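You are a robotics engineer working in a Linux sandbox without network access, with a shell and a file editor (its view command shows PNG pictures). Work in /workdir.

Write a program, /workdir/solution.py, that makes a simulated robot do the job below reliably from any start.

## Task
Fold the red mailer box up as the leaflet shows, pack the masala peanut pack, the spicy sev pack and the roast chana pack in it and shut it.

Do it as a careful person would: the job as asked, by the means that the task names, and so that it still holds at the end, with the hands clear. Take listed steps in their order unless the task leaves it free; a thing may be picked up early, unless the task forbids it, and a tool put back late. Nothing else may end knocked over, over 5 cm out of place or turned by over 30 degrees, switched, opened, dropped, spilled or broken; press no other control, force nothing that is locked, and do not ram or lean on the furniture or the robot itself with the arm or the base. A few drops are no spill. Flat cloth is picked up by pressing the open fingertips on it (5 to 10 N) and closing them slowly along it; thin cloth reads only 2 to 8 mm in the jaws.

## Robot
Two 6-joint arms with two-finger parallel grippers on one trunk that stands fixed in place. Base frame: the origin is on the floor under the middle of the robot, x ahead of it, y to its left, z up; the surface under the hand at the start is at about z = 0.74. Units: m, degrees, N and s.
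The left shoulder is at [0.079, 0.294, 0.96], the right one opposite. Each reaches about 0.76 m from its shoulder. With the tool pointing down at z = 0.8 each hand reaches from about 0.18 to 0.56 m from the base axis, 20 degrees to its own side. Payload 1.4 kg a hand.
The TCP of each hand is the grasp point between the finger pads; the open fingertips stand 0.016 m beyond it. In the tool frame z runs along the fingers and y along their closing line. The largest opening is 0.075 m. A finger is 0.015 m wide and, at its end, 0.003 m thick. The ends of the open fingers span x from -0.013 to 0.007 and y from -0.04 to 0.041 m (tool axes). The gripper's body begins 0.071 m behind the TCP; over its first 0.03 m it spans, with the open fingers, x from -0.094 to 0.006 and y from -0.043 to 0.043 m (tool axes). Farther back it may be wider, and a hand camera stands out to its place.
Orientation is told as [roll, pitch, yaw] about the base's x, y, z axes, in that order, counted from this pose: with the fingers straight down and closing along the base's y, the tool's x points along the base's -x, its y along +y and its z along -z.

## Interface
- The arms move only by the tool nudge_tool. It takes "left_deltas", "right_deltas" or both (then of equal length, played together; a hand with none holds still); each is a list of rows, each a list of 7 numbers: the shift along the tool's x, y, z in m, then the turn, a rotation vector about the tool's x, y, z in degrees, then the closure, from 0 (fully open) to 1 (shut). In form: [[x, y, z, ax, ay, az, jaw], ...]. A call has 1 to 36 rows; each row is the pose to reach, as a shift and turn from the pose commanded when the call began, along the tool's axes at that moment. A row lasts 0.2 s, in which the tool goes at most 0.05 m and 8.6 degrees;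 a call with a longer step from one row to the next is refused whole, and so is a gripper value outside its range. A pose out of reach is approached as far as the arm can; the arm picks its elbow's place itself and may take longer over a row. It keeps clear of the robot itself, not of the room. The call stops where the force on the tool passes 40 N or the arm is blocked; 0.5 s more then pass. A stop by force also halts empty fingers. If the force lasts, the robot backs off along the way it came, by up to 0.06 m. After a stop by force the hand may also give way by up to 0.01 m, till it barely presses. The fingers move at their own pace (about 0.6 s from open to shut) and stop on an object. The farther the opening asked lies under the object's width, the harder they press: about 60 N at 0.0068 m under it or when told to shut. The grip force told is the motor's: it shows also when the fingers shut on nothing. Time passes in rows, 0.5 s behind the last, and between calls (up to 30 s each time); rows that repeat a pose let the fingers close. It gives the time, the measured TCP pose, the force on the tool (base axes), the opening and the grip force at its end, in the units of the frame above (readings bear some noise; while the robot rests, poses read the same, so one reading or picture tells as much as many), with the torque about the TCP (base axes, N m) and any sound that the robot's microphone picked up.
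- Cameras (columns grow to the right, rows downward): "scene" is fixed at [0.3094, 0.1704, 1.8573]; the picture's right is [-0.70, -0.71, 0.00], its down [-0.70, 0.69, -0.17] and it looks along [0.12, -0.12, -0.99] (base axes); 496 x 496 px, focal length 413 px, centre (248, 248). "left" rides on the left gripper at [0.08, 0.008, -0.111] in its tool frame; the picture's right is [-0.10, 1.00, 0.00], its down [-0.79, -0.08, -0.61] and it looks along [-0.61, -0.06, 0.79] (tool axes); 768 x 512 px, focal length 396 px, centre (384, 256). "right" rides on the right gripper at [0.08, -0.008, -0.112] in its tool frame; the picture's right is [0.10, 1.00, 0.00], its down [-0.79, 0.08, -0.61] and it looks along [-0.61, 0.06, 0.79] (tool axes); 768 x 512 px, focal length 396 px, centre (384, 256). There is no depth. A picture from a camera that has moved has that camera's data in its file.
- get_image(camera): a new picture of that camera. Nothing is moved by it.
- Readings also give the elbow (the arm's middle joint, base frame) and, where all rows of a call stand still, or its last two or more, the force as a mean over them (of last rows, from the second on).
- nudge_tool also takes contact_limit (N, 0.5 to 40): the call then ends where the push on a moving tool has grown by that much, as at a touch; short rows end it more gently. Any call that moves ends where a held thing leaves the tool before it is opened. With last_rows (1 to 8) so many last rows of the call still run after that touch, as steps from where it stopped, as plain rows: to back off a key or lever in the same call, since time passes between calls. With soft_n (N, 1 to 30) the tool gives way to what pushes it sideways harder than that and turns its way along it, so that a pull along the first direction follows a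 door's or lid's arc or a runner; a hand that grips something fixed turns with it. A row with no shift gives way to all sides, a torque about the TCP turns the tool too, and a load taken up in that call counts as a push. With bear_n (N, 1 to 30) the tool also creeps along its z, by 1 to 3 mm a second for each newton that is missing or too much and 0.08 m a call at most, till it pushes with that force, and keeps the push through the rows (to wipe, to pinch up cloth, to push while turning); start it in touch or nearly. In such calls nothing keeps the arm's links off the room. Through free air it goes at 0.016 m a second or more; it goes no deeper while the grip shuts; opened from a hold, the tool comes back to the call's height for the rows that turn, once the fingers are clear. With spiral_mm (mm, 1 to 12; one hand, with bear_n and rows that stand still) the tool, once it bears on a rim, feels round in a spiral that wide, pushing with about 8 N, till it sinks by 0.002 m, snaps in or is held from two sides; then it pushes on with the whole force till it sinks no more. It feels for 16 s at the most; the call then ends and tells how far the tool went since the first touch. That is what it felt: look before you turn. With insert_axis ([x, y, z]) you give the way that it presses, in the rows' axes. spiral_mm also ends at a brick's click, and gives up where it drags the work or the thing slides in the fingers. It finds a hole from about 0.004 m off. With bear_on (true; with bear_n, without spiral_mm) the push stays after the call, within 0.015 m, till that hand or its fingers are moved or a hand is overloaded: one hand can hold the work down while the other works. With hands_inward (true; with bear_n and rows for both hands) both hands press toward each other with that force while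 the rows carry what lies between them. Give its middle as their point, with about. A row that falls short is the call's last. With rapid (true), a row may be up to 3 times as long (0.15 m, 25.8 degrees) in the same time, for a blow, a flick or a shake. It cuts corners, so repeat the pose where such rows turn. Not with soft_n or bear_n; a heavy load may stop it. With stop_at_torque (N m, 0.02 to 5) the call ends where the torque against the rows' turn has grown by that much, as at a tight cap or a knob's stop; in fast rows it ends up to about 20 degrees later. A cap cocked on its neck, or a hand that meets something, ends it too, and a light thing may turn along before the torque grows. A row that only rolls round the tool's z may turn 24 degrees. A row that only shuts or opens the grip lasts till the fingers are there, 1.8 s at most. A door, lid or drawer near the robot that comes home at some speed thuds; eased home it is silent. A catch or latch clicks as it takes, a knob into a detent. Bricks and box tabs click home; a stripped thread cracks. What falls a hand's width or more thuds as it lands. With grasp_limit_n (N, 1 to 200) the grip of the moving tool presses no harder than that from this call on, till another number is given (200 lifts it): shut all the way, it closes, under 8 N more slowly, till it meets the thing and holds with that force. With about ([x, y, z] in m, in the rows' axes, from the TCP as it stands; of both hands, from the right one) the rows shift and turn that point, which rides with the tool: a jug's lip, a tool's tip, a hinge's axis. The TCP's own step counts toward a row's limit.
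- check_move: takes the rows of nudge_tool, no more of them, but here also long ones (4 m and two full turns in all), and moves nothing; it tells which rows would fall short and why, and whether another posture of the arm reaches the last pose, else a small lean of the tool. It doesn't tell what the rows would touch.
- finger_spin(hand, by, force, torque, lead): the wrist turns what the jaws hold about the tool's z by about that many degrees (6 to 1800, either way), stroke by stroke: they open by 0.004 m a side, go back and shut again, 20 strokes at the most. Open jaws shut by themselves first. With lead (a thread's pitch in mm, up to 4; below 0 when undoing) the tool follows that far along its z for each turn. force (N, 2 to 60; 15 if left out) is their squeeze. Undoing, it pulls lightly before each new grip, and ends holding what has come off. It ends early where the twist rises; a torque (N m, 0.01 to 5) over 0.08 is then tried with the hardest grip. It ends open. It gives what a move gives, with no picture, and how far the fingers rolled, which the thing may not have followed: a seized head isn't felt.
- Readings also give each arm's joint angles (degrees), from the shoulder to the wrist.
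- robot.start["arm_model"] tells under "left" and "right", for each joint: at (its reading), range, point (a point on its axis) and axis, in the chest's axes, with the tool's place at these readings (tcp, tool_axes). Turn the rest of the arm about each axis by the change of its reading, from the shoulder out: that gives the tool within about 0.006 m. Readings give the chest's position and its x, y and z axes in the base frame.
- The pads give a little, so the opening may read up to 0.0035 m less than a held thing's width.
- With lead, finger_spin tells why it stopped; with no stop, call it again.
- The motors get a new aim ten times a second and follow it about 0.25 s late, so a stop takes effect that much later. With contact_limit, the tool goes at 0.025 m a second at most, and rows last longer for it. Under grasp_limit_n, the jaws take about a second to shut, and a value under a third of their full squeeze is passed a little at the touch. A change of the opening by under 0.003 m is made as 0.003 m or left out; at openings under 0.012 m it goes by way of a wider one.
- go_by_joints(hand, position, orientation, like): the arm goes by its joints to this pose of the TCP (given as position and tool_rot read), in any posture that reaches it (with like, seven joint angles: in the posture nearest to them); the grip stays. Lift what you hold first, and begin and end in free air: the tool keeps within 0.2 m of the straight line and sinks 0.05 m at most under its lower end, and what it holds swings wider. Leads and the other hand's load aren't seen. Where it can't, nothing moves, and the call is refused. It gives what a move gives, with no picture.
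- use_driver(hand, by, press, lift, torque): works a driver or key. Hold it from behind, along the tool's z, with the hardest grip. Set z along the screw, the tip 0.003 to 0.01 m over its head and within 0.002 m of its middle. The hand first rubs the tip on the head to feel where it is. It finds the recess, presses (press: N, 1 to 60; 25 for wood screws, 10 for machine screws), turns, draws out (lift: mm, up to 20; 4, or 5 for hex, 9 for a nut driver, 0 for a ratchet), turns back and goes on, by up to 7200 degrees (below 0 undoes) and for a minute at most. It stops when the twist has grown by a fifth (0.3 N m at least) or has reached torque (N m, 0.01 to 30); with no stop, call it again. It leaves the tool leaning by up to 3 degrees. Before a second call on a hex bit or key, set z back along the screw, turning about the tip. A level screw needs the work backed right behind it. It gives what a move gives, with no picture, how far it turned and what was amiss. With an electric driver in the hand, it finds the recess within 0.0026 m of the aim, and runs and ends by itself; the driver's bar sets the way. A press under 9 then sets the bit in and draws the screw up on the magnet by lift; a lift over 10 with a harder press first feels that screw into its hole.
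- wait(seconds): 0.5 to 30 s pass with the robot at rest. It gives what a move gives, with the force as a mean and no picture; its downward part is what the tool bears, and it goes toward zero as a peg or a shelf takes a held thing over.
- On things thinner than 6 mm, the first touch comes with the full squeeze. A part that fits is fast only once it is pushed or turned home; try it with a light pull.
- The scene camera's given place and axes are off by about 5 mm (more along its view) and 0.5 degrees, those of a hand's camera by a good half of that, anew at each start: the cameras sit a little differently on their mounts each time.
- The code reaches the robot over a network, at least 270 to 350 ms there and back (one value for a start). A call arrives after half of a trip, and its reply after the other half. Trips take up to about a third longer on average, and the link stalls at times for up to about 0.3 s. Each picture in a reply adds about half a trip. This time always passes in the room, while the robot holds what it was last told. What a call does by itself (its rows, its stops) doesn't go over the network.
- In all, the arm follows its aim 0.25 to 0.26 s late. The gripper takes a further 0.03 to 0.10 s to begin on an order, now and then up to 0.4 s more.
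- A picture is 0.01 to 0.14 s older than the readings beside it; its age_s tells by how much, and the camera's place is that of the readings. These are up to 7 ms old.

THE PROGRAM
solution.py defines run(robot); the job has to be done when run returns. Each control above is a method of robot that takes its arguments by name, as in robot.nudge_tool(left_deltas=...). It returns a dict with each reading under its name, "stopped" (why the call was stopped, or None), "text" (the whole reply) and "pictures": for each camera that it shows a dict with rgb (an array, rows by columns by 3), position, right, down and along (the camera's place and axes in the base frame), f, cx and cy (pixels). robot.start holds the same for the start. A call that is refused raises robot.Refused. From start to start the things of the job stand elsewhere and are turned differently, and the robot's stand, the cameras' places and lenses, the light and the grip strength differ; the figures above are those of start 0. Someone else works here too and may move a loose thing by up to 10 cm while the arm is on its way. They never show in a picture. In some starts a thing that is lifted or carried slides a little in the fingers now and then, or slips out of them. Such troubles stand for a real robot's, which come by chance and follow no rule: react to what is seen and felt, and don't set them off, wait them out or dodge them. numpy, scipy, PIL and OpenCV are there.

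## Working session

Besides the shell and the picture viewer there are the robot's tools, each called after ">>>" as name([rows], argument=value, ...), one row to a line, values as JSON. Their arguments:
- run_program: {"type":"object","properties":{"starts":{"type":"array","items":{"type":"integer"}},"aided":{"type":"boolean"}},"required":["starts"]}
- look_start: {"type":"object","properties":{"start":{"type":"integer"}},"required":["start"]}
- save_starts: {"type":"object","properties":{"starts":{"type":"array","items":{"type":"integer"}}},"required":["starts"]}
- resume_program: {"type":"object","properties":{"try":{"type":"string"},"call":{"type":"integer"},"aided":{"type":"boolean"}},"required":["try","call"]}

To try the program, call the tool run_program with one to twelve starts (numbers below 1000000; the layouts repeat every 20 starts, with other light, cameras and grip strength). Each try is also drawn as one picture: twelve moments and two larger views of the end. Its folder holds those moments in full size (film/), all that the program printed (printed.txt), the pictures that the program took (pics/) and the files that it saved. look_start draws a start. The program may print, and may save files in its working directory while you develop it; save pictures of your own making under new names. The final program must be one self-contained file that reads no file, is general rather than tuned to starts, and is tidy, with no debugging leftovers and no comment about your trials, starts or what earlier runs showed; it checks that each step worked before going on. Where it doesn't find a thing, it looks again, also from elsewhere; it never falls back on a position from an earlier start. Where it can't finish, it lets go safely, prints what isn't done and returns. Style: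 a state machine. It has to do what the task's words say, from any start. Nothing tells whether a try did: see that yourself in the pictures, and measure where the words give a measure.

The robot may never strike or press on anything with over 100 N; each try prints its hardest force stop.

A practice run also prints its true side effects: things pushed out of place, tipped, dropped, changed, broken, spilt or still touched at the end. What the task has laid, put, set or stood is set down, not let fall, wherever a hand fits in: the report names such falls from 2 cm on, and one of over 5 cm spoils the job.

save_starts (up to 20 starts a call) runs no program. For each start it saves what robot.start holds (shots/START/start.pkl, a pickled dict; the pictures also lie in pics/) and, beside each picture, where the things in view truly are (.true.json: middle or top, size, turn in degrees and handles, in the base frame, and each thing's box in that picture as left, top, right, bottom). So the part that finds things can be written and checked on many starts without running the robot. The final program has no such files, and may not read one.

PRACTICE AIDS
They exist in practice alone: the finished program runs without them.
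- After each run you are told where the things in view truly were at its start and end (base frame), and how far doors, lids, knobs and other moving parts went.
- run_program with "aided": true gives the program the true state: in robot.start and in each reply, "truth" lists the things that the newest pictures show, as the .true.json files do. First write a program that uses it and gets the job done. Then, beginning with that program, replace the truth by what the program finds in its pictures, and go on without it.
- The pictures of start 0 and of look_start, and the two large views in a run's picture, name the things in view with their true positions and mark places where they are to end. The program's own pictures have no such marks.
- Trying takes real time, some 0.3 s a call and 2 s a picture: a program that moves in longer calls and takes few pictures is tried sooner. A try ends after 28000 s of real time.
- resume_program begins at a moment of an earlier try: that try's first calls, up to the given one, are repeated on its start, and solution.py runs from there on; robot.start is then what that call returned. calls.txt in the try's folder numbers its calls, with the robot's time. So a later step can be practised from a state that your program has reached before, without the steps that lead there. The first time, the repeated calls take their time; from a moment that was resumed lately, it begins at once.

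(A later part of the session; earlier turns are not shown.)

```bash
cd /workdir/dev; cat lib.py box.py
```

```text
import re

import numpy as np
from scipy.spatial.transform import Rotation

# Lengths are in mm and angles in degrees throughout; only the calls to the robot use metres.
HANDS=('left','right')
SIDE={'left':1,'right':-1}
TABLE=740.0
EX,EY,EZ=np.eye(3)
PAD=37.5                                                   # half the largest opening
TIP=np.array([0,0,16.0])
DOWN=np.diag([-1.0,1,-1])
JOINT_LOW=np.array([-148,-88,2,-88,2,-118.0])
JOINT_HIGH=np.array([173,118,175,88,178,118.0])
JOINT_STIFFNESS=np.array([80,80,80,10,10,10.0])*1000      # N mm per radian

def vec(*a): return np.array(a,float)
def sind(a): return np.sin(np.radians(a))
def cosd(a): return np.cos(np.radians(a))
def unit(v): return v/np.linalg.norm(v)
def turn(v):
    """Rotation matrix of a rotation vector in degrees."""
    t=np.linalg.norm(v)
    if t<1e-9: return np.eye(3)
    K=np.array([[0,-v[2],v[1]],[v[2],0,-v[0]],[-v[1],v[0],0]])/t
    return np.eye(3)+sind(t)*K+(1-cosd(t))*K@K
def rot(axis,angle): return turn(unit(np.asarray(axis,float))*angle)
def turn_of(R): return Rotation.from_matrix(R).as_rotvec(degrees=True)
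def tool(az,el,roll=0):
    """Fingers towards azimuth az, el below level; at roll 0 they close level and the camera is behind."""
    return rot(EZ,az)@rot(EY,el-90)@DOWN@rot(EZ,roll)

def forward(hand,q):
    """TCP, tool axes, and a point and the axis of each joint."""
    s=SIDE[hand]; u=vec(cosd(q[0]),-s*sind(q[0]),0); n=np.cross(EZ,u)
    d=lambda a:sind(a)*u+cosd(a)*EZ
    foot=vec(60,300*s,960); shoulder=foot+20*u; elbow=shoulder+264*d(q[1])
    a=q[1]+q[2]; bend=elbow+245*d(a)+60*d(a-90)
    wrist=bend+74*d(a+q[3]); up=d(a+q[3]-90)
    z=rot(s*up,q[4]-90)@d(a+q[3]); x=rot(-s*z,q[5])@-up
    return (wrist+166*z+44*x,np.c_[x,np.cross(z,x),z],
            np.array([foot,shoulder,elbow,bend,wrist,wrist]),np.array([-s*EZ,n,n,n,s*up,-s*z]))

def inverse(hand,p,R):
    """Joint angles for a pose of the TCP, or None when it is too far."""
    s=SIDE[hand]; z=R[:,2]; W=p+R@vec(-44,0,-166)-vec(60,300*s,960)
    az=np.arctan2(W[1],W[0]); u=vec(np.cos(az),np.sin(az),0)
    pitch=np.arctan2(-z[2],z@u)
    r=W@u-20-74*np.cos(pitch); h=W[2]+74*np.sin(pitch)
    upper,fore,D=264,np.hypot(245,60),np.hypot(r,h)
    if not 30<D<upper+fore: return None
    a1=np.arctan2(h,r)+np.arccos((upper**2+D*D-fore**2)/(2*upper*D))
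    a2=np.arctan2(h-upper*np.sin(a1),r-upper*np.cos(a1))-np.arctan2(60,245)
    x0=-(np.sin(pitch)*u+np.cos(pitch)*EZ)
    return np.degrees([-s*az,np.pi/2-a1,a1-a2,pitch+a2,np.pi/2+s*np.arcsin(np.clip(z@np.cross(EZ,u),-1,1)),
                       -s*np.arctan2(np.cross(x0,R[:,0])@z,x0@R[:,0])])

def margin(hand,p,R):
    """Degrees left to the nearest joint limit."""
    q=inverse(hand,p,R)
    return -99.0 if q is None else float(np.minimum(q-JOINT_LOW,JOINT_HIGH-q).min())

class Aim:
    """Where a point of the tool is to be, how the tool is turned, and what it pushes with."""
    def __init__(self,point,R,at=TIP,push=(0,0,0),jaw=None,st=None,step=None):
        self.point,self.R,self.at,self.push,self.jaw,self.step=vec(*point),R,vec(*at),vec(*push),jaw,step
        self.st=st
    @property
    def tcp(self): return self.point-self.R@self.at
    def but(self,**change):
        new=Aim(self.point,self.R,self.at,self.push,self.jaw,self.st)
        for name,value in change.items(): setattr(new,name,vec(*value) if name in('point','at','push') else value)
        return new

class Trouble(Exception):
    """A step did not go as planned."""

class Arms:
    def __init__(self,robot):
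        self.robot=robot; self.reading=robot.start
        self.sent={h:self.pose(h) for h in HANDS}
        self.jaw={h:float(np.clip(1-self.width(h)/75,0,1)) for h in HANDS}
        self.aim={h:Aim(self.sent[h][0],self.sent[h][1],(0,0,0)) for h in HANDS}
    def pose(self,hand):
        R=Rotation.from_euler('xyz',self.reading[hand+'_tool_rot'],degrees=True).as_matrix()@DOWN
        return vec(*self.reading[hand+'_position'])*1000,R
    def width(self,hand): return self.reading[hand+'_grip_width']*1000
    def where(self,hand,at=None):
        p,R=self.pose(hand); return p+R@(self.aim[hand].at if at is None else at)
    def command(self,hand,aim):
        """The pose to ask for, so that the soft joints give way to the aim under its push."""
        p,R=aim.tcp,aim.R
        q=inverse(hand,p,R)
        if q is None or not aim.push.any(): return p,R
        _,_,points,axes=forward(hand,q)
        torque=np.cross(axes,aim.point-points)@aim.push
        p1,R1,_,_=forward(hand,q+np.degrees(torque/JOINT_STIFFNESS))
        return p1,R1
    def force(self,hand):
        """What the aimed point pushes with, from how far the joints give way."""
        q,qc=inverse(hand,*self.pose(hand)),inverse(hand,*self.sent[hand])
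        if q is None or qc is None: return np.zeros(3)
        _,_,points,axes=forward(hand,q); trust=vec(.25,.15,.15,1,1,1)
        J=np.cross(axes,self.where(hand)-points)
        return np.linalg.lstsq(J*trust[:,None],JOINT_STIFFNESS*np.radians(qc-q)*trust,rcond=None)[0]
    def move(self,hand,*aims,**how): return self.play({hand:aims},**how)
    def play(self,paths,step=40,bend=8,rest=0,tag='',loose=False,**options):
        """Take the hands through their aims, side by side, in rows of at most step mm and bend degrees."""
        rows={}
        for hand,aims in paths.items():
            rows[hand]=[]; (p0,R0),j0=self.sent[hand],self.jaw[hand]
            for aim in aims:
                p,R=self.command(hand,aim); jaw=j0 if aim.jaw is None else aim.jaw; v=turn_of(R0.T@R)
                n=max(1,int(np.ceil(np.linalg.norm(p-p0)/(aim.step or step))),int(np.ceil(np.linalg.norm(v)/bend)))
                rows[hand]+=[(p0+(p-p0)*k/n,R0@turn(v*k/n),j0+(jaw-j0)*k/n) for k in range(1,n+1)]
                p0,R0,j0=p,R,jaw
            self.aim[hand]=aims[-1]
        count=max(map(len,rows.values()))+rest
        for hand in rows: rows[hand]+=rows[hand][-1:]*(count-len(rows[hand]))
        first=0
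        while first<count:
            call=dict(options); last=min(first+36,count)
            for hand in rows:
                p0,R0=self.sent[hand]; call[hand+'_deltas']=[]
                for p,R,jaw in rows[hand][first:last]:
                    call[hand+'_deltas'].append([*map(float,R0.T@(p-p0)/1000),*map(float,turn_of(R0.T@R)),float(jaw)])
            self.reading=reply=self.robot.nudge_tool(**call)
            short=[key for key in reply if 'reach' in key]
            for hand in rows:
                p,R,self.jaw[hand]=rows[hand][last-1]
                self.sent[hand]=self.pose(hand) if reply['stopped'] or any(key.startswith(hand) for key in short) else (p,R)
            show(self,rows,tag)
            if loose and reply['stopped'] and 'left the tool' in reply['stopped']:
                last=first+int(re.search(r'row (\d+)',reply['stopped'])[1])
            elif reply['stopped'] or short: raise Trouble(reply['stopped'] or '; '.join(f'{k}: {reply[k]}' for k in short))
            first=last
        return reply
    def settle(self,hand):
        """Command the pose that the hand has, so that all later shifts count from a known pose."""
        p,R=self.pose(hand)
        angles=Rotation.from_matrix(R@DOWN).as_euler('xyz',degrees=True)
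        self.reading=self.robot.go_by_joints(hand=hand,position=[*map(float,p/1000)],orientation=[*map(float,angles)])
        self.sent[hand]=(p,R)
    def swing(self,**goals):
        """Free moves along straight lines in the joints."""
        paths={}
        for hand,aims in goals.items():
            q0=inverse(hand,*self.sent[hand]); paths[hand]=[]
            for aim in aims:
                q=inverse(hand,aim.tcp,aim.R)
                if q is None: raise Trouble(f'the {hand} hand cannot reach {aim.point.round()}')
                p0,R0=forward(hand,q0)[:2]
                n=int(np.ceil(max(np.linalg.norm(aim.tcp-p0)/38,np.linalg.norm(turn_of(R0.T@aim.R))/7.4,np.abs(q-q0).max()/10,1)))
                paths[hand]+=[Aim(*forward(hand,q0+(q-q0)*k/n)[:2],at=(0,0,0),jaw=aim.jaw) for k in range(1,n)]+[aim]
                q0=q
        return self.play(paths,step=49,bend=8.5,tag='swing')
# ---------------------------------------------------------------- the box (mm; X to the lid, Y to the left)
CARD=2.7
def _both(half): return half+[(x,-y) for x,y in half[::-1]]
def _panels():
    notch=[(-121.6+10*np.sin(t),10*np.cos(t)) for t in np.linspace(0,1.3,4)]
    corner=[(264+25*np.sin(t),52+25*np.cos(t)) for t in np.linspace(0,np.pi/2,5)]
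    P={'base':(None,None,_both([(-56.4,93.2),(56.4,93.2)])),
       'front':('base',(0,-56.4),_both([(-56.4,89.8),(-121.6,89.8)]+notch)),
       'back':('base',(0,56.4),_both([(56.4,89.8),(121.7,89.8)])),
       'lid':('back',(0,121.7),_both([(121.7,81.6),(230.7,81.6)])),
       'tuck':('lid',(0,230.7),_both([(230.7,77)]+corner))}
    ear=[(60,89.8),(60,139),(63,142),(104,142),(117.3,118),(119.5,89.8)]
    wing=[(123,81.6),(127,100),(136,114),(150,126),(170,137),(203,137),(222,81.6)]
    for s,n in ((1,'L'),(-1,'R')):
        m=lambda poly,k=1:[(k*x,s*y) for x,y in poly]
        P['fear'+n]=('front',(1,s*89.8),m(ear,-1))
        P['bear'+n]=('back',(1,s*89.8),m(ear))
        P['wing'+n]=('lid',(1,s*81.6),m(wing))
        P['outer'+n]=('base',(1,s*93.2),m([(-58.2,93.2),(-58.2,158.3),(58.2,158.3),(58.2,93.2)]))
        P['top'+n]=('outer'+n,(1,s*158.3),m([(-54,158.3),(-54,165.3),(54,165.3),(54,158.3)]))
        P['inner'+n]=('top'+n,(1,s*165.3),m([(-54,165.3),(-51,228.3),(51,228.3),(54,165.3)]))
    return P
PANELS=_panels()
def fold(angles):
    """For each panel the turn and shift that take its flat coordinates to the box frame."""
    T={'base':(np.eye(3),np.zeros(3))}
    for name,(parent,hinge,_) in PANELS.items():
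        if parent:
            out=np.eye(3)[hinge[0]]*np.sign(hinge[1]); at=out*abs(hinge[1])+[0,0,CARD/2]
            R=rot(np.cross(out,[0,0,1]),angles.get(name,0)); Rp,tp=T[parent]
            T[name]=(Rp@R,tp+Rp@(at-R@at))
    return T
def spot(angles,name,x,y,z=0):
    R,t=fold(angles)[name]; return R@vec(x,y,z)+t
class Box:
    """Where the box stands and how far each crease is folded."""
    def __init__(self,x,y,yaw):
        self.angles={}; self.place(x,y,yaw)
    def place(self,x,y,yaw): self.origin,self.yaw,self.R=vec(x,y,TABLE),yaw,rot(EZ,yaw)
    def world(self,p): return self.origin+self.R@vec(*p)
    def local(self,p): return self.R.T@(p-self.origin)
    def aim(self,point,R,at=TIP,push=(0,0,0),jaw=None,st=None,step=None):
        return Aim(self.world(point),self.R@R,at,self.R@vec(*push),jaw,st,step)
```

```bash
cd /workdir/dev; cat dbg.py steps.py fold.py
```

```text
np.set_printoptions(precision=1,suppress=True,linewidth=200)
A=np.array
_LOG=open('log.txt','w')
def log(*a): print(*a,file=_LOG); _LOG.flush()
CTX={}
def show(s,hs,tag):
    r=s.reading; b=CTX.get('box')
    for h in hs:
        if tag=='swing' or tag in CTX.get('mute',()): continue
        w=s.where(h); e=w-s.aim[h].point; F=s.force(h)
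        if b: w=b.local(w); e=b.R.T@e; F=b.R.T@F
        log(f"t{r['time']:.0f} {tag} {h[0]} at{w} e{e} F{F} w{s.width(h):.1f} g{r[h+'_grip_force']:.0f}")
    ex={k:v for k,v in r.items() if not any(k==h+'_'+x for h in HANDS for x in ('position','tool_rot','wrist_force','wrist_torque','grip_width','grip_force','joint angles','elbow')) and k not in('text','time','truth','pictures','chest position','chest axes') and 'allow a turn' not in k and 'mean force' not in k and v}
    if ex: log('   ',ex)
TN={'front wall':'front','back wall':'back','lid':'lid','tuck flap':'tuck'}
for _s,_n in(('left','L'),('right','R')):
    for _a,_b in(('front ear','fear'),('back ear','bear'),('outer wall','outer'),('wall top','top'),('inner wall','inner'),('lid wing','wing')): TN[f'{_s} {_a}']=_b+_n
def peek(arms,box,cam='scene',name=None,keep=True):
    import pickle
    r=arms.robot.get_image(camera=cam); T=r.get('truth') or []
    ang={TN[t['name'][15:]]:t['now'] for t in T if 'now' in t}
    b=[t for t in T if t['name']=='red mailer box']
    if keep:
        box.angles.update(ang)
        if b: box.place(b[0]['centre'][0]*1000,b[0]['centre'][1]*1000,(b[0]['yaw']+270)%360-180 if abs(((b[0]['yaw']+90-box.yaw)+180)%360-180)<90 else (b[0]['yaw']+90)%360-180)
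    if name: pickle.dump({'pic':r['pictures'][cam],'truth':T,'read':{k:v for k,v in arms.reading.items() if k not in('pictures','arm_model')},'n':CTX.get('n',0),
        'state':dict(sent=arms.sent,jaw=arms.jaw,aim={h:vars(a) for h,a in arms.aim.items()},pose=(*box.origin[:2],box.yaw),angles=box.angles)},open(f'{name}_{cam}.pkl','wb'))
    if T and 'see' not in CTX.get('mute',()): log('  SEE',name or '','#%d'%CTX.get('n',0),{k:v for k,v in ang.items() if abs(v)>0.5},(b[0]['centre'],b[0]['yaw']+90,b[0]['tilt']) if b else '')
    return ang
class Counted:
    def __init__(s,robot): s._r=robot
    def __getattr__(s,k):
        v=getattr(s._r,k)
        if k in('start','Refused'): return v
        def call(**a):
            CTX['n']=CTX.get('n',0)+1; return v(**a)
        return call
def ease(hand,aim):
    q=inverse(hand,aim.tcp,aim.R)
    return -99 if q is None else min(margin(hand,aim.tcp,aim.R),q[2]-25)
def bearing(hand,point): return np.degrees(np.arctan2(point[1]-300*SIDE[hand],point[0]-60))
def natural(hand,points,steepest=85):
    """The steepest easy way to point at all these places."""
    az=bearing(hand,np.mean(points,0))
    for el in range(steepest,34,-5):
        R=tool(az,el)
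        if min(ease(hand,Aim(p+(0,0,z),R)) for p in points for z in(0,40))>14: return R
    raise Trouble(f'the {hand} hand cannot reach')
def home(hand): return Aim((310,SIDE[hand]*(360 if hand=='left' else 200),910),tool(0 if hand=='left' else 30,80),jaw=1)
def press(arms,spots,force):
    """Set the shut fingertips down and lean on them."""
    arms.swing(**{h:[a.but(point=a.point+(0,0,45),jaw=1)] for h,a in spots.items()})
    arms.play({h:[a.but(point=a.point+(0,0,12)),a.but(point=a.point-(0,0,4),push=(0,0,-1),step=4)] for h,a in spots.items()},step=15,tag='down')
    arms.play({h:[a.but(point=arms.where(h),push=(0,0,-force))] for h,a in spots.items()},step=12,tag='press')
def release(arms,hands,by=45):
    paths={}
    for h in hands:
        aim=arms.aim[h].but(point=arms.where(h),push=(0,0,0))
        paths[h]=[aim,aim.but(point=aim.point+(0,0,12)),aim.but(point=aim.point+(0,0,by))]
    arms.play(paths,step=20,tag='release')
def shove(arms,box,x,y,yaw,grips,force=12):
    """Slide and turn the card under two pressing fingertips."""
    start=vec(*box.origin[:2],box.yaw); goal=vec(x,y,yaw)
    poses=[Box(*(start+(goal-start)*k)) for k in np.linspace(0,1,9)]
    tracks={h:np.array([b.world((*g,CARD)) for b in poses]) for h,g in grips.items()}
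    R={h:natural(h,tracks[h]) for h in grips}
    press(arms,{h:Aim(tracks[h][0],R[h]) for h in grips},force)
    paths={}
    for h,track in tracks.items():
        level=vec(0,0,arms.aim[h].point[2]-track[0][2]); way=np.gradient(track,axis=0)
        paths[h]=[Aim(p+level,R[h],push=force*(0.5*unit(v)-EZ),st={'pose':(*b.origin[:2],b.yaw)}) for p,v,b in zip(track,way,poses)]
    count=max(len(p) for p in paths.values())
    arms.play(paths,step=60,tag='shove')
    release(arms,list(grips))
    box.place(x,y,yaw)
def place(arms,box,x,y,yaw):
    for k in range(5):
        if abs(yaw-box.yaw)<7 and np.hypot(x-box.origin[0],y-box.origin[1])<12: break
        by=np.clip(yaw-box.yaw+5*np.sign(yaw-box.yaw),-55,55)
        g=rot(EZ,-box.yaw-by/2)@vec(0,105,0)
        shove(arms,box,x,190 if box.yaw+by<60 else y,box.yaw+by,{'left':g[:2],'right':-g[:2]})
        peek(arms,box,'left')
def heading(v): return np.degrees(np.arctan2(v[1],v[0]))
def hold(arms,box,hand,point,R,force=24):
    press(arms,{hand:box.aim((*point,CARD),R)},force)
def scoop_pose(hand,box,edge,inward):
    """Ways to turn the open hand so that the pad of its outer finger faces an edge."""
    side=np.cross(EZ,inward); away=box.R.T@(box.world(edge)-vec(60,300*SIDE[hand],0))
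    side*=np.sign(side@away)
    lead=np.cross(inward,side)[2]
    pose=lambda lean,tilt,yaw=0:rot(EZ,lead*yaw)@rot(np.cross(inward,EZ),lean)@tool(heading(side),90-tilt)
    return pose,vec(5,-PAD*np.sign(pose(0,0)[:,1]@inward),16)
def touch_down(arms,box,hand,point,R,at,jaw):
    arms.swing(**{hand:[box.aim(point+45*EZ,R,at,jaw=jaw)]})
    arms.move(hand,box.aim(point+12*EZ,R,at),box.aim(point-4*EZ,R,at,-EZ,step=4),step=15,rest=1,tag='touch')
    return box.local(arms.where(hand))[2]*EZ
def flick(arms,box,hand,edge,inward,panel,states,lifts,N=8):
    """Lift a lying edge by friction on one corner of a pad, so far that it stays up a little."""
    pose,at=scoop_pose(hand,box,edge,inward); R=pose(10,24,13)
    level=touch_down(arms,box,hand,edge-14*inward,R,at,0)
    arms.move(hand,box.aim(edge+level,R,at,N*inward-1.5*EZ),step=7,tag='seat')
    met=box.local(arms.where(hand)); aims=[]
    if (met-edge)@inward>14: raise Trouble('the finger missed the edge')
    for state,T in zip(states,lifts):
        Rp,tp=fold(state)[panel]
        aims.append(box.aim(Rp@edge+tp+met-edge,pose(10+np.linalg.norm(turn_of(Rp))*0.3,24,13),at,Rp@(N*inward+T*EZ),st=state))
    arms.move(hand,*aims,step=40,tag='flick')
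    here=box.local(arms.where(hand))
    arms.move(hand,box.aim(here,pose(25,24),at),box.aim(edge-40*inward+0.7*here[2]*EZ,pose(35,24),at),tag='away')
def slide_under(arms,box,hand,edge,inward,depth=26):
    pose,at=scoop_pose(hand,box,edge,inward); R=pose(52,24)
    level=touch_down(arms,box,hand,edge-20*inward,R,at,0)
    arms.move(hand,box.aim(edge+level+depth*inward,R,at,1.5*inward-0.5*EZ),step=10,tag='under')
class Crease:
    """Polar places round a crease of the base: angle from the table, distance from the crease."""
    def __init__(self,box,hand,name,along=0):
        self.box,self.name=box,name; axis,at=PANELS[name][1]
        self.out=np.eye(3)[axis]*np.sign(at); self.hinge=self.out*abs(at)+np.eye(3)[1-axis]*along+EZ*CARD/2
        self.pose,self.pad=scoop_pose(hand,box,self.hinge,-self.out)
    def aim(self,a,r,T=0,lean=50,tilt=24,jaw=1,off=4):
        e=self.out*cosd(a)+EZ*sind(a); n=EZ*cosd(a)-self.out*sind(a)
        return self.box.aim(self.hinge+r*e-off*n,self.pose(lean,tilt),self.pad if jaw==0 else TIP,T*n,jaw,{self.name:a})
    def angle(self,arms,hand,off=4):
        d=self.box.local(arms.where(hand))-self.hinge; u,v=d@self.out,d[2]
        return np.degrees(np.arctan2(v,u)+np.arcsin(off/max(np.hypot(u,v),10)))%360
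def drive(arms,hand,c,first,last,aim,T,most=12,tag='drive'):
    """Sweep a panel up to an angle, pushing harder for as long as the finger lags."""
    for k in range(4):
        arms.move(hand,*[aim(a,T) for a in np.linspace(first,last,int(abs(last-first)/12)+2)[1:]],step=18,tag=tag)
        first=c.angle(arms,hand); lag=last-first
        if lag<5 or T>=most: break
        T=min(most,T+0.16*lag)
    return T
def hold_for(arms,box,hand,sign,X,Y,lean):
    """Press on the base, leaning away from the wall on the side that sign tells."""
    pose,_=scoop_pose(hand,box,vec(X,Y,0),sign*EX)
    hold(arms,box,hand,(X,Y),pose(lean,15))
def park(arms,*hands): arms.swing(**{h:[home(h)] for h in hands})
def raise_lid(arms,c,first,last):
    """With the lower finger deep under the tuck flap, swing the lid and the back wall up, dragging outward."""
    arms.move('left',*[c.aim(a,np.interp(a,(15,50),(172,184)),1.2,55,jaw=0) for a in np.linspace(first,last,int((last-first)/12)+1)],step=25,tag='raise')
def lift_chain(arms,box):
    hold_for(arms,box,'right',1,-30,20,30)
    flick(arms,box,'left',vec(289,20,0),-EX,'tuck',[{'back':a,'lid':b,'tuck':c} for a,b,c in ((3,5,3),(5,11,6),(6,19,8),(6,27,8))],(1,1.6,2.2,2.5))
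    peek(arms,box,'left','flick')
    slide_under(arms,box,'left',vec(289,20,0),-EX,58); box.angles.update(lid=0,tuck=0)
    c=Crease(box,'left','back',20)
    raise_lid(arms,c,14,52)
    peek(arms,box,'right','up')
    arms.move('left',*[c.aim(a,r,0,52,jaw=0) for a,r in ((35,195),(20,215),(20,255))],tag='out')
    release(arms,['right']); peek(arms,box,'left','down')
def crush(arms,hand,c,first,T,forces):
    lean=lambda a:np.interp(a,(90,150),(52,30))
    T=drive(arms,hand,c,first,130,lambda a,T:c.aim(a,52,T,lean(a)),T)
    for a,more in zip((143,150,155,158,160),forces):
        arms.move(hand,c.aim(a,52,T+more,lean(a)),step=10,tag='crush'); log('   angle',c.angle(arms,hand)); ang=peek(arms,c.box,hand,keep=False)
        if ang.get(c.name,0)>153: break
    arms.move(hand,c.aim(140,52,0,32),c.aim(115,52,0,42),c.aim(80,60,0,50).but(st={c.name:88}),c.aim(50,110).but(st=None),step=20,tag='out')
def fold_front(arms,box):
    park(arms,'right'); a=box.angles['back']
    pose,_=scoop_pose('left',box,vec(100,20,0),-EX); R=pose(5,15)
    c=Crease(box,'left','back',20); high=box.local(c.aim(a,45,off=0).point)
    arms.swing(left=[box.aim((230,20,200),pose(30,20),jaw=1),box.aim(high+(0,0,90),R)])
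    arms.move('left',box.aim(high+(0,0,12),R),box.aim((*high[:2],4),R,push=(0,0,-5),step=6),tag='tip')
    f=Crease(box,'right','front',20)
    arms.swing(right=[f.aim(25,130,lean=52,jaw=0).but(st=None)])
    arms.move('right',f.aim(8,95,lean=52,jaw=0).but(st=None),f.aim(16,45,lean=52,jaw=0),step=20,tag='under')
    release(arms,['left'],60)
    hold_for(arms,box,'left',-1,20,10,36)
    T=drive(arms,'right',f,16,72,lambda a,T:f.aim(a,48,T*min(1,a/30),52,jaw=0),6)
    peek(arms,box,'right','fup')
    arms.move('right',f.aim(45,50,0,52,jaw=0),f.aim(22,70,0,52,jaw=0),f.aim(12,110,0,52,jaw=0),f.aim(12,115,0,55).but(st=None),f.aim(20,58,0,55),tag='out')
    crush(arms,'right',f,25,T-1,(5,9,12,15,18))
    release(arms,['left'],90); peek(arms,box,'right','frest')
def fold_back(arms,box):
    c=Crease(box,'left','back',20); a=box.angles['back']
    arms.swing(left=[box.aim((230,20,220),c.pose(30,20),jaw=1),c.aim(a,275,jaw=0).but(st=None)],right=[box.aim((-100,20,150),scoop_pose('right',box,vec(0,20,0),EX)[0](20,15),jaw=1)])
    pose,_=scoop_pose('right',box,vec(-15,20,0),EX)
    arms.swing(right=[box.aim((-18,0,110),pose(0,15))])
    hold(arms,box,'right',(-18,0),pose(0,15))
    arms.move('right',arms.aim['right'].but(R=box.R@pose(32,15),st={'front':50}),tag='lean'); peek(arms,box,'right','lean',keep=False)
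    arms.move('left',c.aim(a-8,245,0,55,jaw=0).but(st=None),c.aim(a-8,172,0,55,jaw=0).but(st=None),tag='under')
    raise_lid(arms,c,a,110); peek(arms,box,'left','b1')
    arms.move('left',c.aim(85,190,0,52,jaw=0),c.aim(55,200,0,52,jaw=0).but(st={'back':62}),c.aim(42,245,0,52,jaw=0).but(st=None),c.aim(38,245,0,55).but(st=None),c.aim(30,130,0,58).but(st=None),c.aim(42,58,0,58).but(st=None),tag='out')
    peek(arms,box,'left','b2')
    crush(arms,'left',c,50,5.5,(10,16,21,25,28))
    arms.move('right',arms.aim['right'].but(R=box.R@pose(0,15),st={'front':88}),tag='lean')
    release(arms,['right'],100); peek(arms,box,'left','brest'); peek(arms,box,'right','brest')
```

```bash
cd /workdir/dev; cat side.py pack.py lid.py
```

```text
def pointing(az,el,camera):
    """Fingers towards az and el below level, with the camera as nearly on the given side as can be."""
    z=tool(az,el)[:,2]; x=unit(camera-z*(camera@z)); return np.c_[x,np.cross(z,x),z]
def carry(arms,box,hand,grip,R,goal,lift=0):
    start=vec(*box.origin[:2],box.yaw); aims=[]
    for k in np.linspace(0,1,7)[1:]:
        b=Box(*(start+(vec(*goal)-start)*k)); aims.append(b.aim(grip+lift*EZ,R,st={'pose':(*b.origin[:2],b.yaw)}))
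    arms.move(hand,*aims,step=25,bend=6,tag='carry'); box.place(*goal)
def turn_box(arms,box,goal):
    park(arms,'right'); R=rot(EY,-11)@tool(-90,84); grip=vec(-64,25,38)
    arms.swing(left=[box.aim((260,20,240),scoop_pose('left',box,vec(100,20,0),-EX)[0](30,20)),box.aim((130,0,260),tool(-90,60)),box.aim(grip+(10,0,190),tool(-90,70)),box.aim(grip+(-8,0,120),R,jaw=0.2)])
    arms.move('left',box.aim(grip+(-8,0,45),R),box.aim(grip,R),step=20,tag='down')
    arms.move('left',arms.aim['left'].but(jaw=1),grasp_limit_n=25,tag='pinch'); peek(arms,box,'left')
    carry(arms,box,'left',grip,R,goal)
    arms.move('left',arms.aim['left'].but(jaw=0.5),grasp_limit_n=200,tag='open')
    arms.move('left',box.aim(grip+(-15,0,90),R),tag='up'); peek(arms,box,'left','turned')
def fold_ear(arms,box,hand,end,top=156):
    s=SIDE[hand]; name=('bear' if end>0 else 'fear')+hand[0].upper(); H=vec(end*56.4,s*89.8,22)
    def aim(b,T=0,r=40,up=0,st=True):
        d=vec(-end*sind(b),s*cosd(b),0); n=vec(-end*cosd(b),-s*sind(b),0)
        if end>0: R=tool(-s*np.interp(b,(-45,20,155),(82,80,72)),np.interp(b,(20,155),(34,44)),s*np.interp(b,(10,120),(-75,0)))
        else: R=tool(-s*np.interp(b,(-45,60,155),(74,92,105)),42)
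        return box.aim(H+r*d-4*n+up*EZ,R,push=T*n,jaw=1,st={name:b} if st else None)
    first=box.angles.get(name,-40)-(40 if end>0 else 28)
    a0=aim(first,0,50,st=False); back=lambda d,up:a0.but(point=a0.point+box.R@vec(0,s*d,up))
    arms.swing(**{hand:[back(55,40)]})
    arms.move(hand,back(40,8),a0,step=25,tag='near')
    arms.move(hand,*[aim(b,2.2) for b in np.linspace(first+25,top,13)],step=18,tag='ear'); peek(arms,box,hand,name+'max',keep=False)
    arms.move(hand,aim(130),aim(100),aim(75,0,45,st=False).but(st={name:88}),aim(60,0,95,25,False),step=22,tag='out'); peek(arms,box,hand,name)

def grab_front(arms,box,hand,Y,angle=82,force=15):
    s=SIDE[hand]; wall=rot(EY,angle-90); R=wall@tool(-90*s,56); at=lambda h:vec(-56.4,Y,CARD/2)+wall@vec(0,0,h)
    arms.swing(**{hand:[box.aim(at(120),R,jaw=0.3)]})
    arms.move(hand,box.aim(at(80),R),box.aim(at(32),R),step=20,tag='down')
    arms.move(hand,arms.aim[hand].but(jaw=1),grasp_limit_n=30,tag='pinch')
    arms.move(hand,arms.aim[hand].but(point=arms.where(hand),push=(0,0,-force)),step=12,tag='lean')
def tilted(box,aim,s,by):
    """The aim, turned with the box about its bottom edge opposite the side s."""
    pivot=box.world((0,-s*93.2,0)); R=rot(box.R@EX,s*by)
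    return aim.but(point=pivot+R@(aim.point-pivot),R=R@aim.R,push=(0,0,0))
def roll_side(arms,box,hand,holder):
    s=SIDE[hand]; n=hand[0].upper(); inward=-s*EY
    pose=lambda lean,el=65:rot(np.cross(inward,EZ),lean)@tool(0,el)
    def under(a,b,c,T,lean,gap=0,y=210,off=5):
        st={'outer'+n:a,'top'+n:b,'inner'+n:c}; Rp,tp=fold(st)['inner'+n]
        return box.aim(Rp@vec(0,s*y,-off)+tp,pose(lean),(0,-s*gap/2,16),T*Rp[:,2],1-gap/75,st)
    held=arms.aim[holder]
    arms.swing(**{hand:[box.aim((20,s*275,70),pose(52),jaw=1)]})
    arms.move(holder,tilted(box,held,s,0),tilted(box,held,s,13),step=15,tag='tilt'); peek(arms,box,hand,'tilt'+n,keep=False)
    arms.move(hand,box.aim((0,s*255,38),pose(52)),box.aim((0,s*205,32),pose(52)),step=20,tag='under')
    arms.move(holder,tilted(box,held,s,0),held,step=15,tag='flat'); peek(arms,box,hand,'flat'+n,keep=False); a,b,c=20,3,3
    arms.move(hand,*[under(x,b+5,c+5,1.6,np.interp(x,(30,90),(52,15)),np.interp(x,(55,90),(0,75))) for x in np.linspace(a+5,90,6)],step=20,tag='raise'); peek(arms,box,hand,'raised'+n)
    arms.move(hand,under(90,25,12,2.5,8,75),under(90,45,13,2.5,3,75),under(90,65,14,2.5,0,75),step=15,tag='over'); peek(arms,box,hand,'over'+n)
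    def jaws(y,z,gap,total,T=0):
        d=vec(0,-s*cosd(total),-sind(total))
        return box.aim((8,s*y,z),pose(0),(0,-s*gap/2,16),T*d,1-gap/75,{'top'+n:min(88,total*0.65),'inner'+n:total-min(88,total*0.65)})
    arms.move(hand,jaws(43,68,75,90,2.5),jaws(44,52,72,110,2.5),step=8,tag='spread'); peek(arms,box,hand,'spread'+n)
    arms.move(hand,jaws(46,46,56,117,2.5),jaws(51,36,47,130,2.5),jaws(55,28,42,141,2.5),jaws(60,19,37,151,2),jaws(66,12,31,159,2),step=4,rest=1,loose=True,tag='sink'); peek(arms,box,hand,'sink'+n)
    arms.move(hand,jaws(76,12,18,170,2),jaws(85,12,9.6,180).but(jaw=1),step=4,loose=True,rest=2,tag='close'); peek(arms,box,hand,'hard'+n)
    seat(arms,box,hand)
def clicks(reply): return str(reply.get('heard') or '').count('click')
def seat(arms,box,hand):
    P=lambda z,F=0,jaw=None:box.aim((8,SIDE[hand]*89.7,z),tool(0,65),push=(0,0,-F),jaw=jaw); heard=0
    arms.move(hand,P(12,2),loose=True,tag='mid')
    for k in range(5):
        heard+=clicks(arms.move(hand,P(12,2,0.8),grasp_limit_n=200,loose=True,tag='pump'))
        if heard>=2 and k>=2: break
        heard+=clicks(arms.move(hand,P(12,2,1),loose=True,tag='pump'))
    log('   clicks',heard,k)
    arms.move(hand,P(14,0,0.6),loose=True,tag='open')
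def grab_side(arms,box,hand,force=15):
    s=SIDE[hand]; P=lambda z,F=0,jaw=None:box.aim((8,s*89.7,z),tool(0,65),push=(0,0,-F),jaw=jaw)
    arms.move(hand,P(95,0,0.5),P(60),P(25),step=20,tag='down')
    arms.move(hand,P(25,0,1),grasp_limit_n=40,tag='pinch')
def let_go(arms,box,hand,by=70):
    a=arms.aim[hand].but(point=arms.where(hand),push=(0,0,0),jaw=None)
    arms.move(hand,a,step=15,tag='ease')
    arms.move(hand,a.but(jaw=0.6),grasp_limit_n=200,loose=True,tag='open')
    arms.move(hand,a.but(point=a.point+(0,0,by)),tag='up')
def upright(arms,box,hand):
    s=SIDE[hand]; R=tool(-s*82,34,-s*75); at=lambda X,Y,Z=36,T=0:box.aim((X,s*Y,Z),R,push=(-T,0,0),jaw=1)
    arms.swing(**{hand:[at(40,190,70),at(90,150,45)]})
    arms.move(hand,at(85,76),at(60,76,T=3),step=20,rest=1,tag='nudge'); peek(arms,box,hand,'nudged',keep=False)
    arms.move(hand,at(80,76),at(85,150,45),at(40,190,70),step=20,tag='out'); peek(arms,box,hand,'upright')
PACKS=('masala peanut pack','spicy sev pack','roast chana pack')
def grip_pose(centre,yaw):
    """The least sideways lean with which the right hand reaches a pack lying along yaw."""
    best=None
    for az in((yaw%180),(yaw%180)-180):
        along=vec(cosd(az),sind(az),0); out=np.sign(np.cross(along,EZ)@(centre-vec(60,-300,0)))
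        for lean in range(0,50,3):
            R=rot(along,-out*lean)@tool(az,65)
            if min(ease('right',Aim(centre+(0,0,z),R)) for z in(-8,70))>8:
                cost=lean+(12 if az<0 else 0)
                if best is None or cost<best[0]: best=(cost,R)
                break
    if best is None: raise Trouble('a pack lies out of reach')
    return best[1]
def pick(arms,centre,yaw):
    R=grip_pose(centre,yaw); at=lambda z,**k:Aim(centre+(0,0,z),R,**k)
    arms.swing(right=[at(90,jaw=0.15)])
    arms.move('right',at(22),at(-5,step=7),step=25,rest=1,tag='reach')
    arms.move('right',at(-5,jaw=1),grasp_limit_n=6,tag='grip')
    arms.move('right',at(10,step=8),at(110),tag='lift')
def stow(arms,box,Y):
    R=rot(EX,np.sign(Y)*16)@tool(0,65); up=R@vec(0,0,-1)*(0,1,1); up/=up[2]
    at=lambda z,**k:box.aim(vec(4,Y,0)+up*z,R,**k); low=CARD+4+abs(np.sign(Y))*6
    arms.swing(right=[at(125)])
    arms.move('right',at(30),at(low,push=(0,0,-1.5),step=7),step=25,rest=1,tag='lower')
    arms.move('right',arms.aim['right'].but(jaw=1-(arms.width('right')+8)/75),grasp_limit_n=200,tag='drop')
    arms.move('right',at(35,step=10),at(125),tag='leave')
def truth_pack(arms,name):
    T=arms.robot.get_image(camera='scene').get('truth') or arms.robot.start['truth']
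    t=[t for t in T if t['name']==name][0]; return vec(*t['centre'])*1000,t['yaw']
def pack_all(arms,box):
    for name,Y in zip(PACKS,(49,-49,0)):
        pick(arms,*truth_pack(arms,name)); stow(arms,box,Y); peek(arms,box,'right','in'+name[:3])
def on_panel(box,name,state,point,R,**k):
    """An aim in a panel's flat coordinates; R is as if the panel stood upright."""
    Rp,tp=fold({**box.angles,**state})[name]; push=Rp@vec(*k.pop('push',(0,0,0)))
    return box.aim(Rp@vec(*point)+tp,Rp@rot(EY,90)@R,push=push,st=k.pop('st',state),**k)
def haul(arms,box,hand,goal,force=12):
    a=arms.aim[hand]; carry(arms,box,hand,box.local(arms.where(hand)),box.R.T@a.R,goal)
    arms.move(hand,arms.aim[hand].but(push=(0,0,-force),st=None),step=12,tag='lean')
def fold_tuck(arms,box,hand,top=105):
    s=SIDE[hand]; lid=box.angles['lid']
    aim=lambda tuck,Y=57,**k:on_panel(box,'tuck',{'tuck':tuck},(258,s*Y,CARD/2),tool(-90*s,0),**k)
    arms.swing(**{hand:[aim(0,175,jaw=0.4)]})
    arms.move(hand,aim(0),step=30,tag='in')
    arms.move(hand,aim(0,jaw=1),grasp_limit_n=30,tag='pinch')
    arms.move(hand,*[aim(t) for t in np.linspace(0,top,15)[1:]],tag='tuck'); peek(arms,box,'scene','tuckmax',keep=False)
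    arms.move(hand,*[aim(t) for t in np.linspace(top,58,7)[1:]],tag='tuck')
    arms.move(hand,aim(58,jaw=0.7),grasp_limit_n=200,tag='open')
    arms.move(hand,aim(58,165),step=30,tag='out'); peek(arms,box,hand,'tuck')
def fold_wing(arms,box,hand,top=95):
    s=SIDE[hand]; name='wing'+hand[0].upper(); R=tool(-s*88,12)
    held=lambda w,r=28,**k:on_panel(box,name,{name:w},(184,s*(81.6+r),CARD/2),tool(-90*s,12),**k)
    arms.swing(**{hand:[held(0,95,jaw=0.3)]})
    arms.move(hand,held(0),step=30,tag='in')
    arms.move(hand,held(0,jaw=1),grasp_limit_n=30,tag='pinch')
    arms.move(hand,*[held(w) for w in np.linspace(0,top,14)[1:]],tag='wing'); peek(arms,box,hand,name+'90',keep=False)
    arms.move(hand,*[held(w) for w in np.linspace(top,50,7)[1:]],tag='wing')
    arms.move(hand,held(50,jaw=0.7),grasp_limit_n=200,tag='open')
    arms.move(hand,held(50,85),step=30,tag='out'); peek(arms,box,hand,name+'50')
    def aim(w,gap,T=0,r=42,st=True):
        d=vec(0,s*cosd(w),sind(w)); n=vec(0,-s*sind(w),cosd(w))
        return on_panel(box,'lid',{},vec(184,s*81.6,CARD/2)+r*d-1.35*n,R,at=(0,-np.sign(R[0,1])*gap/2,16),push=T*n,jaw=1-gap/75,st={name:w} if st else None)
    arms.move(hand,aim(22,50,0,95,False),aim(25,50,0,55,False),step=25,tag='near')
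    arms.move(hand,*[aim(w,gap,T) for w,gap,T in ((45,60,0),(60,62,0.5),(75,62,1),(90,58,2),(105,52,2.5),(120,44,2),(135,36,1.5),(150,26,1),(168,12,0))],step=12,rest=2,loose=True,tag='wing'); peek(arms,box,hand,name+'max',keep=False)
    arms.move(hand,aim(150,35),aim(120,60),aim(90,70),aim(70,70,0,50,False).but(st={name:88}),aim(35,70,0,95,False),step=22,loose=True,tag='out'); peek(arms,box,hand,name)
def fold_flaps(arms,box):
    grab_front(arms,box,'right',-30,89,0); haul(arms,box,'right',POSE_L)
    fold_wing(arms,box,'left')
    let_go(arms,box,'right',90); park(arms,'right','left')
    grab_front(arms,box,'left',30,89,0); haul(arms,box,'left',POSE_R)
    fold_tuck(arms,box,'right'); fold_wing(arms,box,'right'); let_go(arms,box,'left',90); peek(arms,box,'left','flaps'); peek(arms,box,'right','flaps')
import os
POSE_L,POSE_R=eval(os.environ.get('PP','(395,55,28),(405,130,-20)'))
def press_wall(arms,box,hand,force=20):
    s=SIDE[hand]; R=rot(EX,-s*35)@tool(0,75); at=lambda z,F=0,y=90:box.aim((15,s*y,z),R,push=(0,0,-F),jaw=1)
    arms.swing(**{hand:[at(110,0,125)]})
    arms.move(hand,at(80),at(64,1).but(step=4),step=20,tag='down')
    arms.move(hand,arms.aim[hand].but(point=arms.where(hand),push=(0,0,-force)),step=12,tag='press')
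def on_lid(box,hand,lid,back,Y,R,F=0,**k):
    Rp,tp=fold({**box.angles,'lid':lid})['lid']
    return box.aim(Rp@vec(230.7-back,Y,-1)+tp,R,push=F*Rp[:,2],st={'lid':lid},**k)
def crease_lid(arms,box,hand,Y=0):
    s=SIDE[hand]; first=box.angles['lid']; R=lambda lid:rot(EY,np.interp(lid,(0,70),(12,0)))@tool(-90*s,60)
    start=on_lid(box,hand,first-18,25,Y,R(first),jaw=1).but(st=None)
    arms.swing(**{hand:[start.but(point=start.point+box.R@vec(0,s*60,90))]})
    arms.move(hand,start,tag='near')
    arms.move(hand,*[on_lid(box,hand,a,25,Y,R(a),2.2) for a in np.linspace(first,80,10)],step=18,tag='lid'); peek(arms,box,hand,'lid80',keep=False)
    arms.move(hand,*[on_lid(box,hand,a,25,Y,R(a)) for a in (60,40,25)],step=25,tag='out')
    arms.move(hand,arms.aim[hand].but(point=arms.aim[hand].point+(0,0,70),st={'lid':35}),tag='out'); peek(arms,box,hand,'lid35')
def tuck_in(arms,box,hand,Y=0):
    s=SIDE[hand]; R=rot(EY,-10)@tool(-90*s,60); rear=np.sign(R[0,1]); lid,tuck=box.angles['lid'],box.angles['tuck']
    def front(lid,tuck,F=0,gap=55,off=0):
        state={'lid':lid,'tuck':tuck}; Rp,tp=fold({**box.angles,**state})['tuck']
        return box.aim(Rp@vec(230.7+42,Y,-1-off)+tp,R,(0,-rear*gap/2,16),F*Rp[:,2],1-gap/75,None if off else state)
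    arms.swing(**{hand:[front(lid,tuck,off=45)]})
    arms.move(hand,*[front(np.interp(k,(0,1),(lid,52)),np.interp(k,(0,1),(tuck,112)),0.5+3.5*k) for k in np.linspace(0,1,7)],step=12,tag='fold'); peek(arms,box,hand,'entry',keep=False)
    arms.move(hand,front(58,112,4),front(66,108,4),step=8,tag='enter'); peek(arms,box,hand,'entered',keep=False)
    back=lambda lid,F,gap=75:on_lid(box,hand,lid,45,Y,R,F,at=(0,rear*gap/2,16),jaw=1-gap/75)
    arms.move(hand,back(72,3.5,65),back(80,4),back(88,6),step=8,tag='shut'); peek(arms,box,hand,'shut',keep=False)
    arms.move(hand,back(90,12),rest=2,step=8,tag='shut'); peek(arms,box,hand,'home',keep=False)
    arms.move(hand,back(88,0),back(70,0).but(st=None),step=8,tag='out')
    arms.move(hand,arms.aim[hand].but(point=arms.aim[hand].point+(0,0,60)),tag='out'); peek(arms,box,hand,'end')
```

```bash
cd /workdir/dev; cat beg.py c4.py c3.py mk.sh lg.sh; cat dry.py
```

```text
def begin(robot,pose=None,*hands):
    arms=Arms(Counted(robot)); box=Box(*(pose or (424,196,-11.7))); CTX['box']=box
    b=[t for t in robot.start.get('truth',[]) if t['name']=='red mailer box']
    if b and robot.start.get('mock') and not pose: box.place(b[0]['centre'][0]*1000,b[0]['centre'][1]*1000,b[0]['yaw']+90)
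    if pose and not robot.start.get('mock'):
        for h in hands or HANDS:
            before=arms.pose(h)[0]; arms.settle(h); log('settle',h,arms.pose(h)[0]-before,arms.reading['time'])
    return arms,box
def again(robot,path):
    import pickle
    d=pickle.load(open('/workdir/runs/'+path+'.pkl','rb')); s=d['state']; CTX['n']=d['n']
    arms=Arms(Counted(robot)); box=Box(*s['pose']); box.angles=s['angles']; CTX['box']=box
    arms.reading=d['read']; arms.jaw=s['jaw']; arms.sent=s['sent']
    for h,a in s['aim'].items():
        arms.aim[h]=Aim(a['point'],a['R'],a['at'],a['push'],a['jaw'])
        if robot.start.get('mock'): arms.sent[h]=(arms.aim[h].tcp,a['R'])
    return arms,box
CTX['mute']=('pump','ease','open','up','out','near','in','down','lean','carry','leave','lift','pinch')
def run(robot):
    arms,box=again(robot,'072_start0/inroa_right')
    fold_flaps(arms,box)
    press_wall(arms,box,'left'); crease_lid(arms,box,'right'); tuck_in(arms,box,'right')
    release(arms,['left']); peek(arms,box,'left','free')
import os
CTX['mute']=('pump','ease','open','up','out','near','in','down','lean','carry','leave','lift','pinch')
def run(robot):
    arms,box=again(robot,'069_start0/hardR_right')
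    seat(arms,box,'right')
    arms.move('right',arms.aim['right'].but(point=arms.aim['right'].point+(0,0,100)),tag='up'); peek(arms,box,'right','seatedR'); park(arms,'right')
    carry(arms,box,'left',vec(8,89.7,25),tool(0,65),eval(os.environ.get('POSE','(375,70,25)')))
    let_go(arms,box,'left',90); peek(arms,box,'left','poseD'); park(arms,'left')
    pack_all(arms,box)
    fold_flaps(arms,box)
#!/bin/bash
# usage: mk.sh files... -> solution.py (lib, box, dbg, steps, fold, beg, files)
cd /workdir; cat dev/lib.py dev/box.py dev/dbg.py dev/steps.py dev/fold.py dev/side.py dev/pack.py dev/lid.py dev/beg.py "$@" > solution.py
#!/bin/bash
cd /workdir; R=$(ls -d runs/* | tail -1); echo $R; rm -f last; ln -s $R last
sed -E -e 's/ +/ /g' -e 's/\[ /[/g' -e "s/'//g" $R/log.txt | cut -c1-240
"""mock run: joint margins and clearances of the aims. usage: dry.py [start] [tags to draw]"""
import pickle,sys,os,json,glob,numpy as np,cv2
os.makedirs('/tmp/dry',exist_ok=True); os.chdir('/tmp/dry'); sys.path[:0]=['/workdir','/workdir/dev']; sys.dont_write_bytecode=True
import solution as S, geo as G
from scipy.spatial.transform import Rotation as Rot
start=int(sys.argv[1]) if len(sys.argv)>1 else 0; draw=sys.argv[2].split(',') if len(sys.argv)>2 else []
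LIM=float(os.environ.get('LIM',8)); ims=[]
T={}
for f in glob.glob(f'/workdir/shots/{start}/pics/*.true.json'):
    d=json.load(open(f)); d=d if isinstance(d,list) else d.get('things',d)
    for t in d: T[t['name']]=t
class R:
    def __init__(s):
        s.start=pickle.load(open(f'/workdir/shots/{start}/start.pkl','rb')); s.start['truth']=list(T.values()); s.start['mock']=1
        if os.environ.get('FROM'): s.start.update({k:v for k,v in pickle.load(open('/workdir/runs/'+os.environ['FROM'],'rb'))['read'].items() if k!='truth'})
        s.st={'left_grip_force':0,'right_grip_force':0,**{k:v for k,v in s.start.items() if k not in('arm_model','pictures')}}
    def go_by_joints(s,**k): return dict(s.st)
    def wait(s,**k): return dict(s.st)
    def get_image(s,camera): return {'pictures':s.start['pictures'],'truth':[]}
def play(self,paths,step=40,bend=8,rest=0,tag='',**o):
    box=S.CTX['box']; self.reading=dict(self.reading); worst={}; mm=(99,); gap=(999,); ch=999
    seq={}
    for h,aims in paths.items():
        seq[h]=[]; a0=self.aim[h]; j0=self.jaw[h]
        for a in aims:
            j=j0 if a.jaw is None else a.jaw; v=S.turn_of(a0.R.T@a.R); n=1 if a.st or tag=='swing' else int(max(1,np.linalg.norm(a.tcp-a0.tcp)/15,np.linalg.norm(v)/10))
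            seq[h]+=[(a0.tcp+(a.tcp-a0.tcp)*k/n,a0.R@S.turn(v*k/n),j0+(j-j0)*k/n,a) for k in range(1,n+1)]; a0,j0=a,j
    for i in range(max(map(len,seq.values()))):
        for h in paths:
            p,Rr,j,a=seq[h][min(i,len(seq[h])-1)]; self.jaw[h]=j; self.aim[h]=a; self.sent[h]=(p,Rr)
            self.reading[h+'_position']=list(p/1000); self.reading[h+'_tool_rot']=list(Rot.from_matrix(Rr@S.DOWN).as_euler('xyz',degrees=True)); self.reading[h+'_grip_width']=max(0.075*(1-j),0.002)
            m=min(S.margin(h,p,Rr),S.margin(h,*self.command(h,a)) if np.allclose(p,a.tcp) else 99)
            if m<mm[0]: mm=(round(m),h[0],S.inverse(h,p,Rr))
            if a.st:
                st=dict(a.st)
                if 'pose' in st: box.place(*st.pop('pose'))
                box.angles.update(st)
        pts={h:G.armpts(h,*self.sent[h],self.jaw[h]) for h in S.HANDS}
        gap=min(gap,G.armgap(pts['left'],pts['right']))
        if any(self.aim[h].push.any() for h in S.HANDS):
            cmd={h:G.armpts(h,*self.command(h,self.aim[h]),self.jaw[h]) if np.allclose(self.sent[h][0],self.aim[h].tcp) else pts[h] for h in S.HANDS}
            gap=min(gap,G.armgap(cmd['left'],cmd['right'])+('cc',))
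        for h in S.HANDS:
            if h in paths and not os.environ.get('NOTRAY'):
                for part,P in pts[h].items():
                    d=min(np.hypot(np.maximum(P[:,1]-y,0),np.maximum(P[:,2]-z,0))[P[:,0]>270].min(initial=99) for y,z in((-54,754),(-87,766)))
                    if d<15 and d<worst.get((h[0],part,'TRAY'),(99,))[0]: worst[(h[0],part,'TRAY')]=(d,part)
            if h in paths: ch=min(ch,G.chest(pts[h]))
            for d,part,panel in G.clear(pts[h],box.origin,box.yaw,box.angles,LIM):
                if part[0]=='f' and int(part[1:])<=16 or (part=='tip' and panel=='table'): continue
                k=(h[0],'f' if part[0]=='f' else part,panel)
                if d<worst.get(k,(99,))[0]: worst[k]=(d,part)
    out=' '.join(f'{k[0]}.{v[1]}-{k[2]}:{v[0]:.0f}' for k,v in sorted(worst.items(),key=lambda x:x[1][0])[:6])
    if mm[0]<6: out+=f' MARGIN{mm}'
    if gap[0]<30: out+=f' GAP{gap}'
    if ch<15: out+=f' CHEST{ch}'
    if out: print(start,tag,out)
    if tag in draw:
        for az,el in ((box.yaw+270,15),(box.yaw+180,15),(180,89)): ims.append(G.preview(box.origin,box.yaw,box.angles,[pts['left'],pts['right']],az,el,label=tag))
    return self.reading
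S.Arms.play=play
S.run(R())
if ims:
    while len(ims)%3: ims.append(ims[0]*0)
    cv2.imwrite('/tmp/m.png',np.vstack([np.hstack(ims[i:i+3]) for i in range(0,len(ims),3)]))
```

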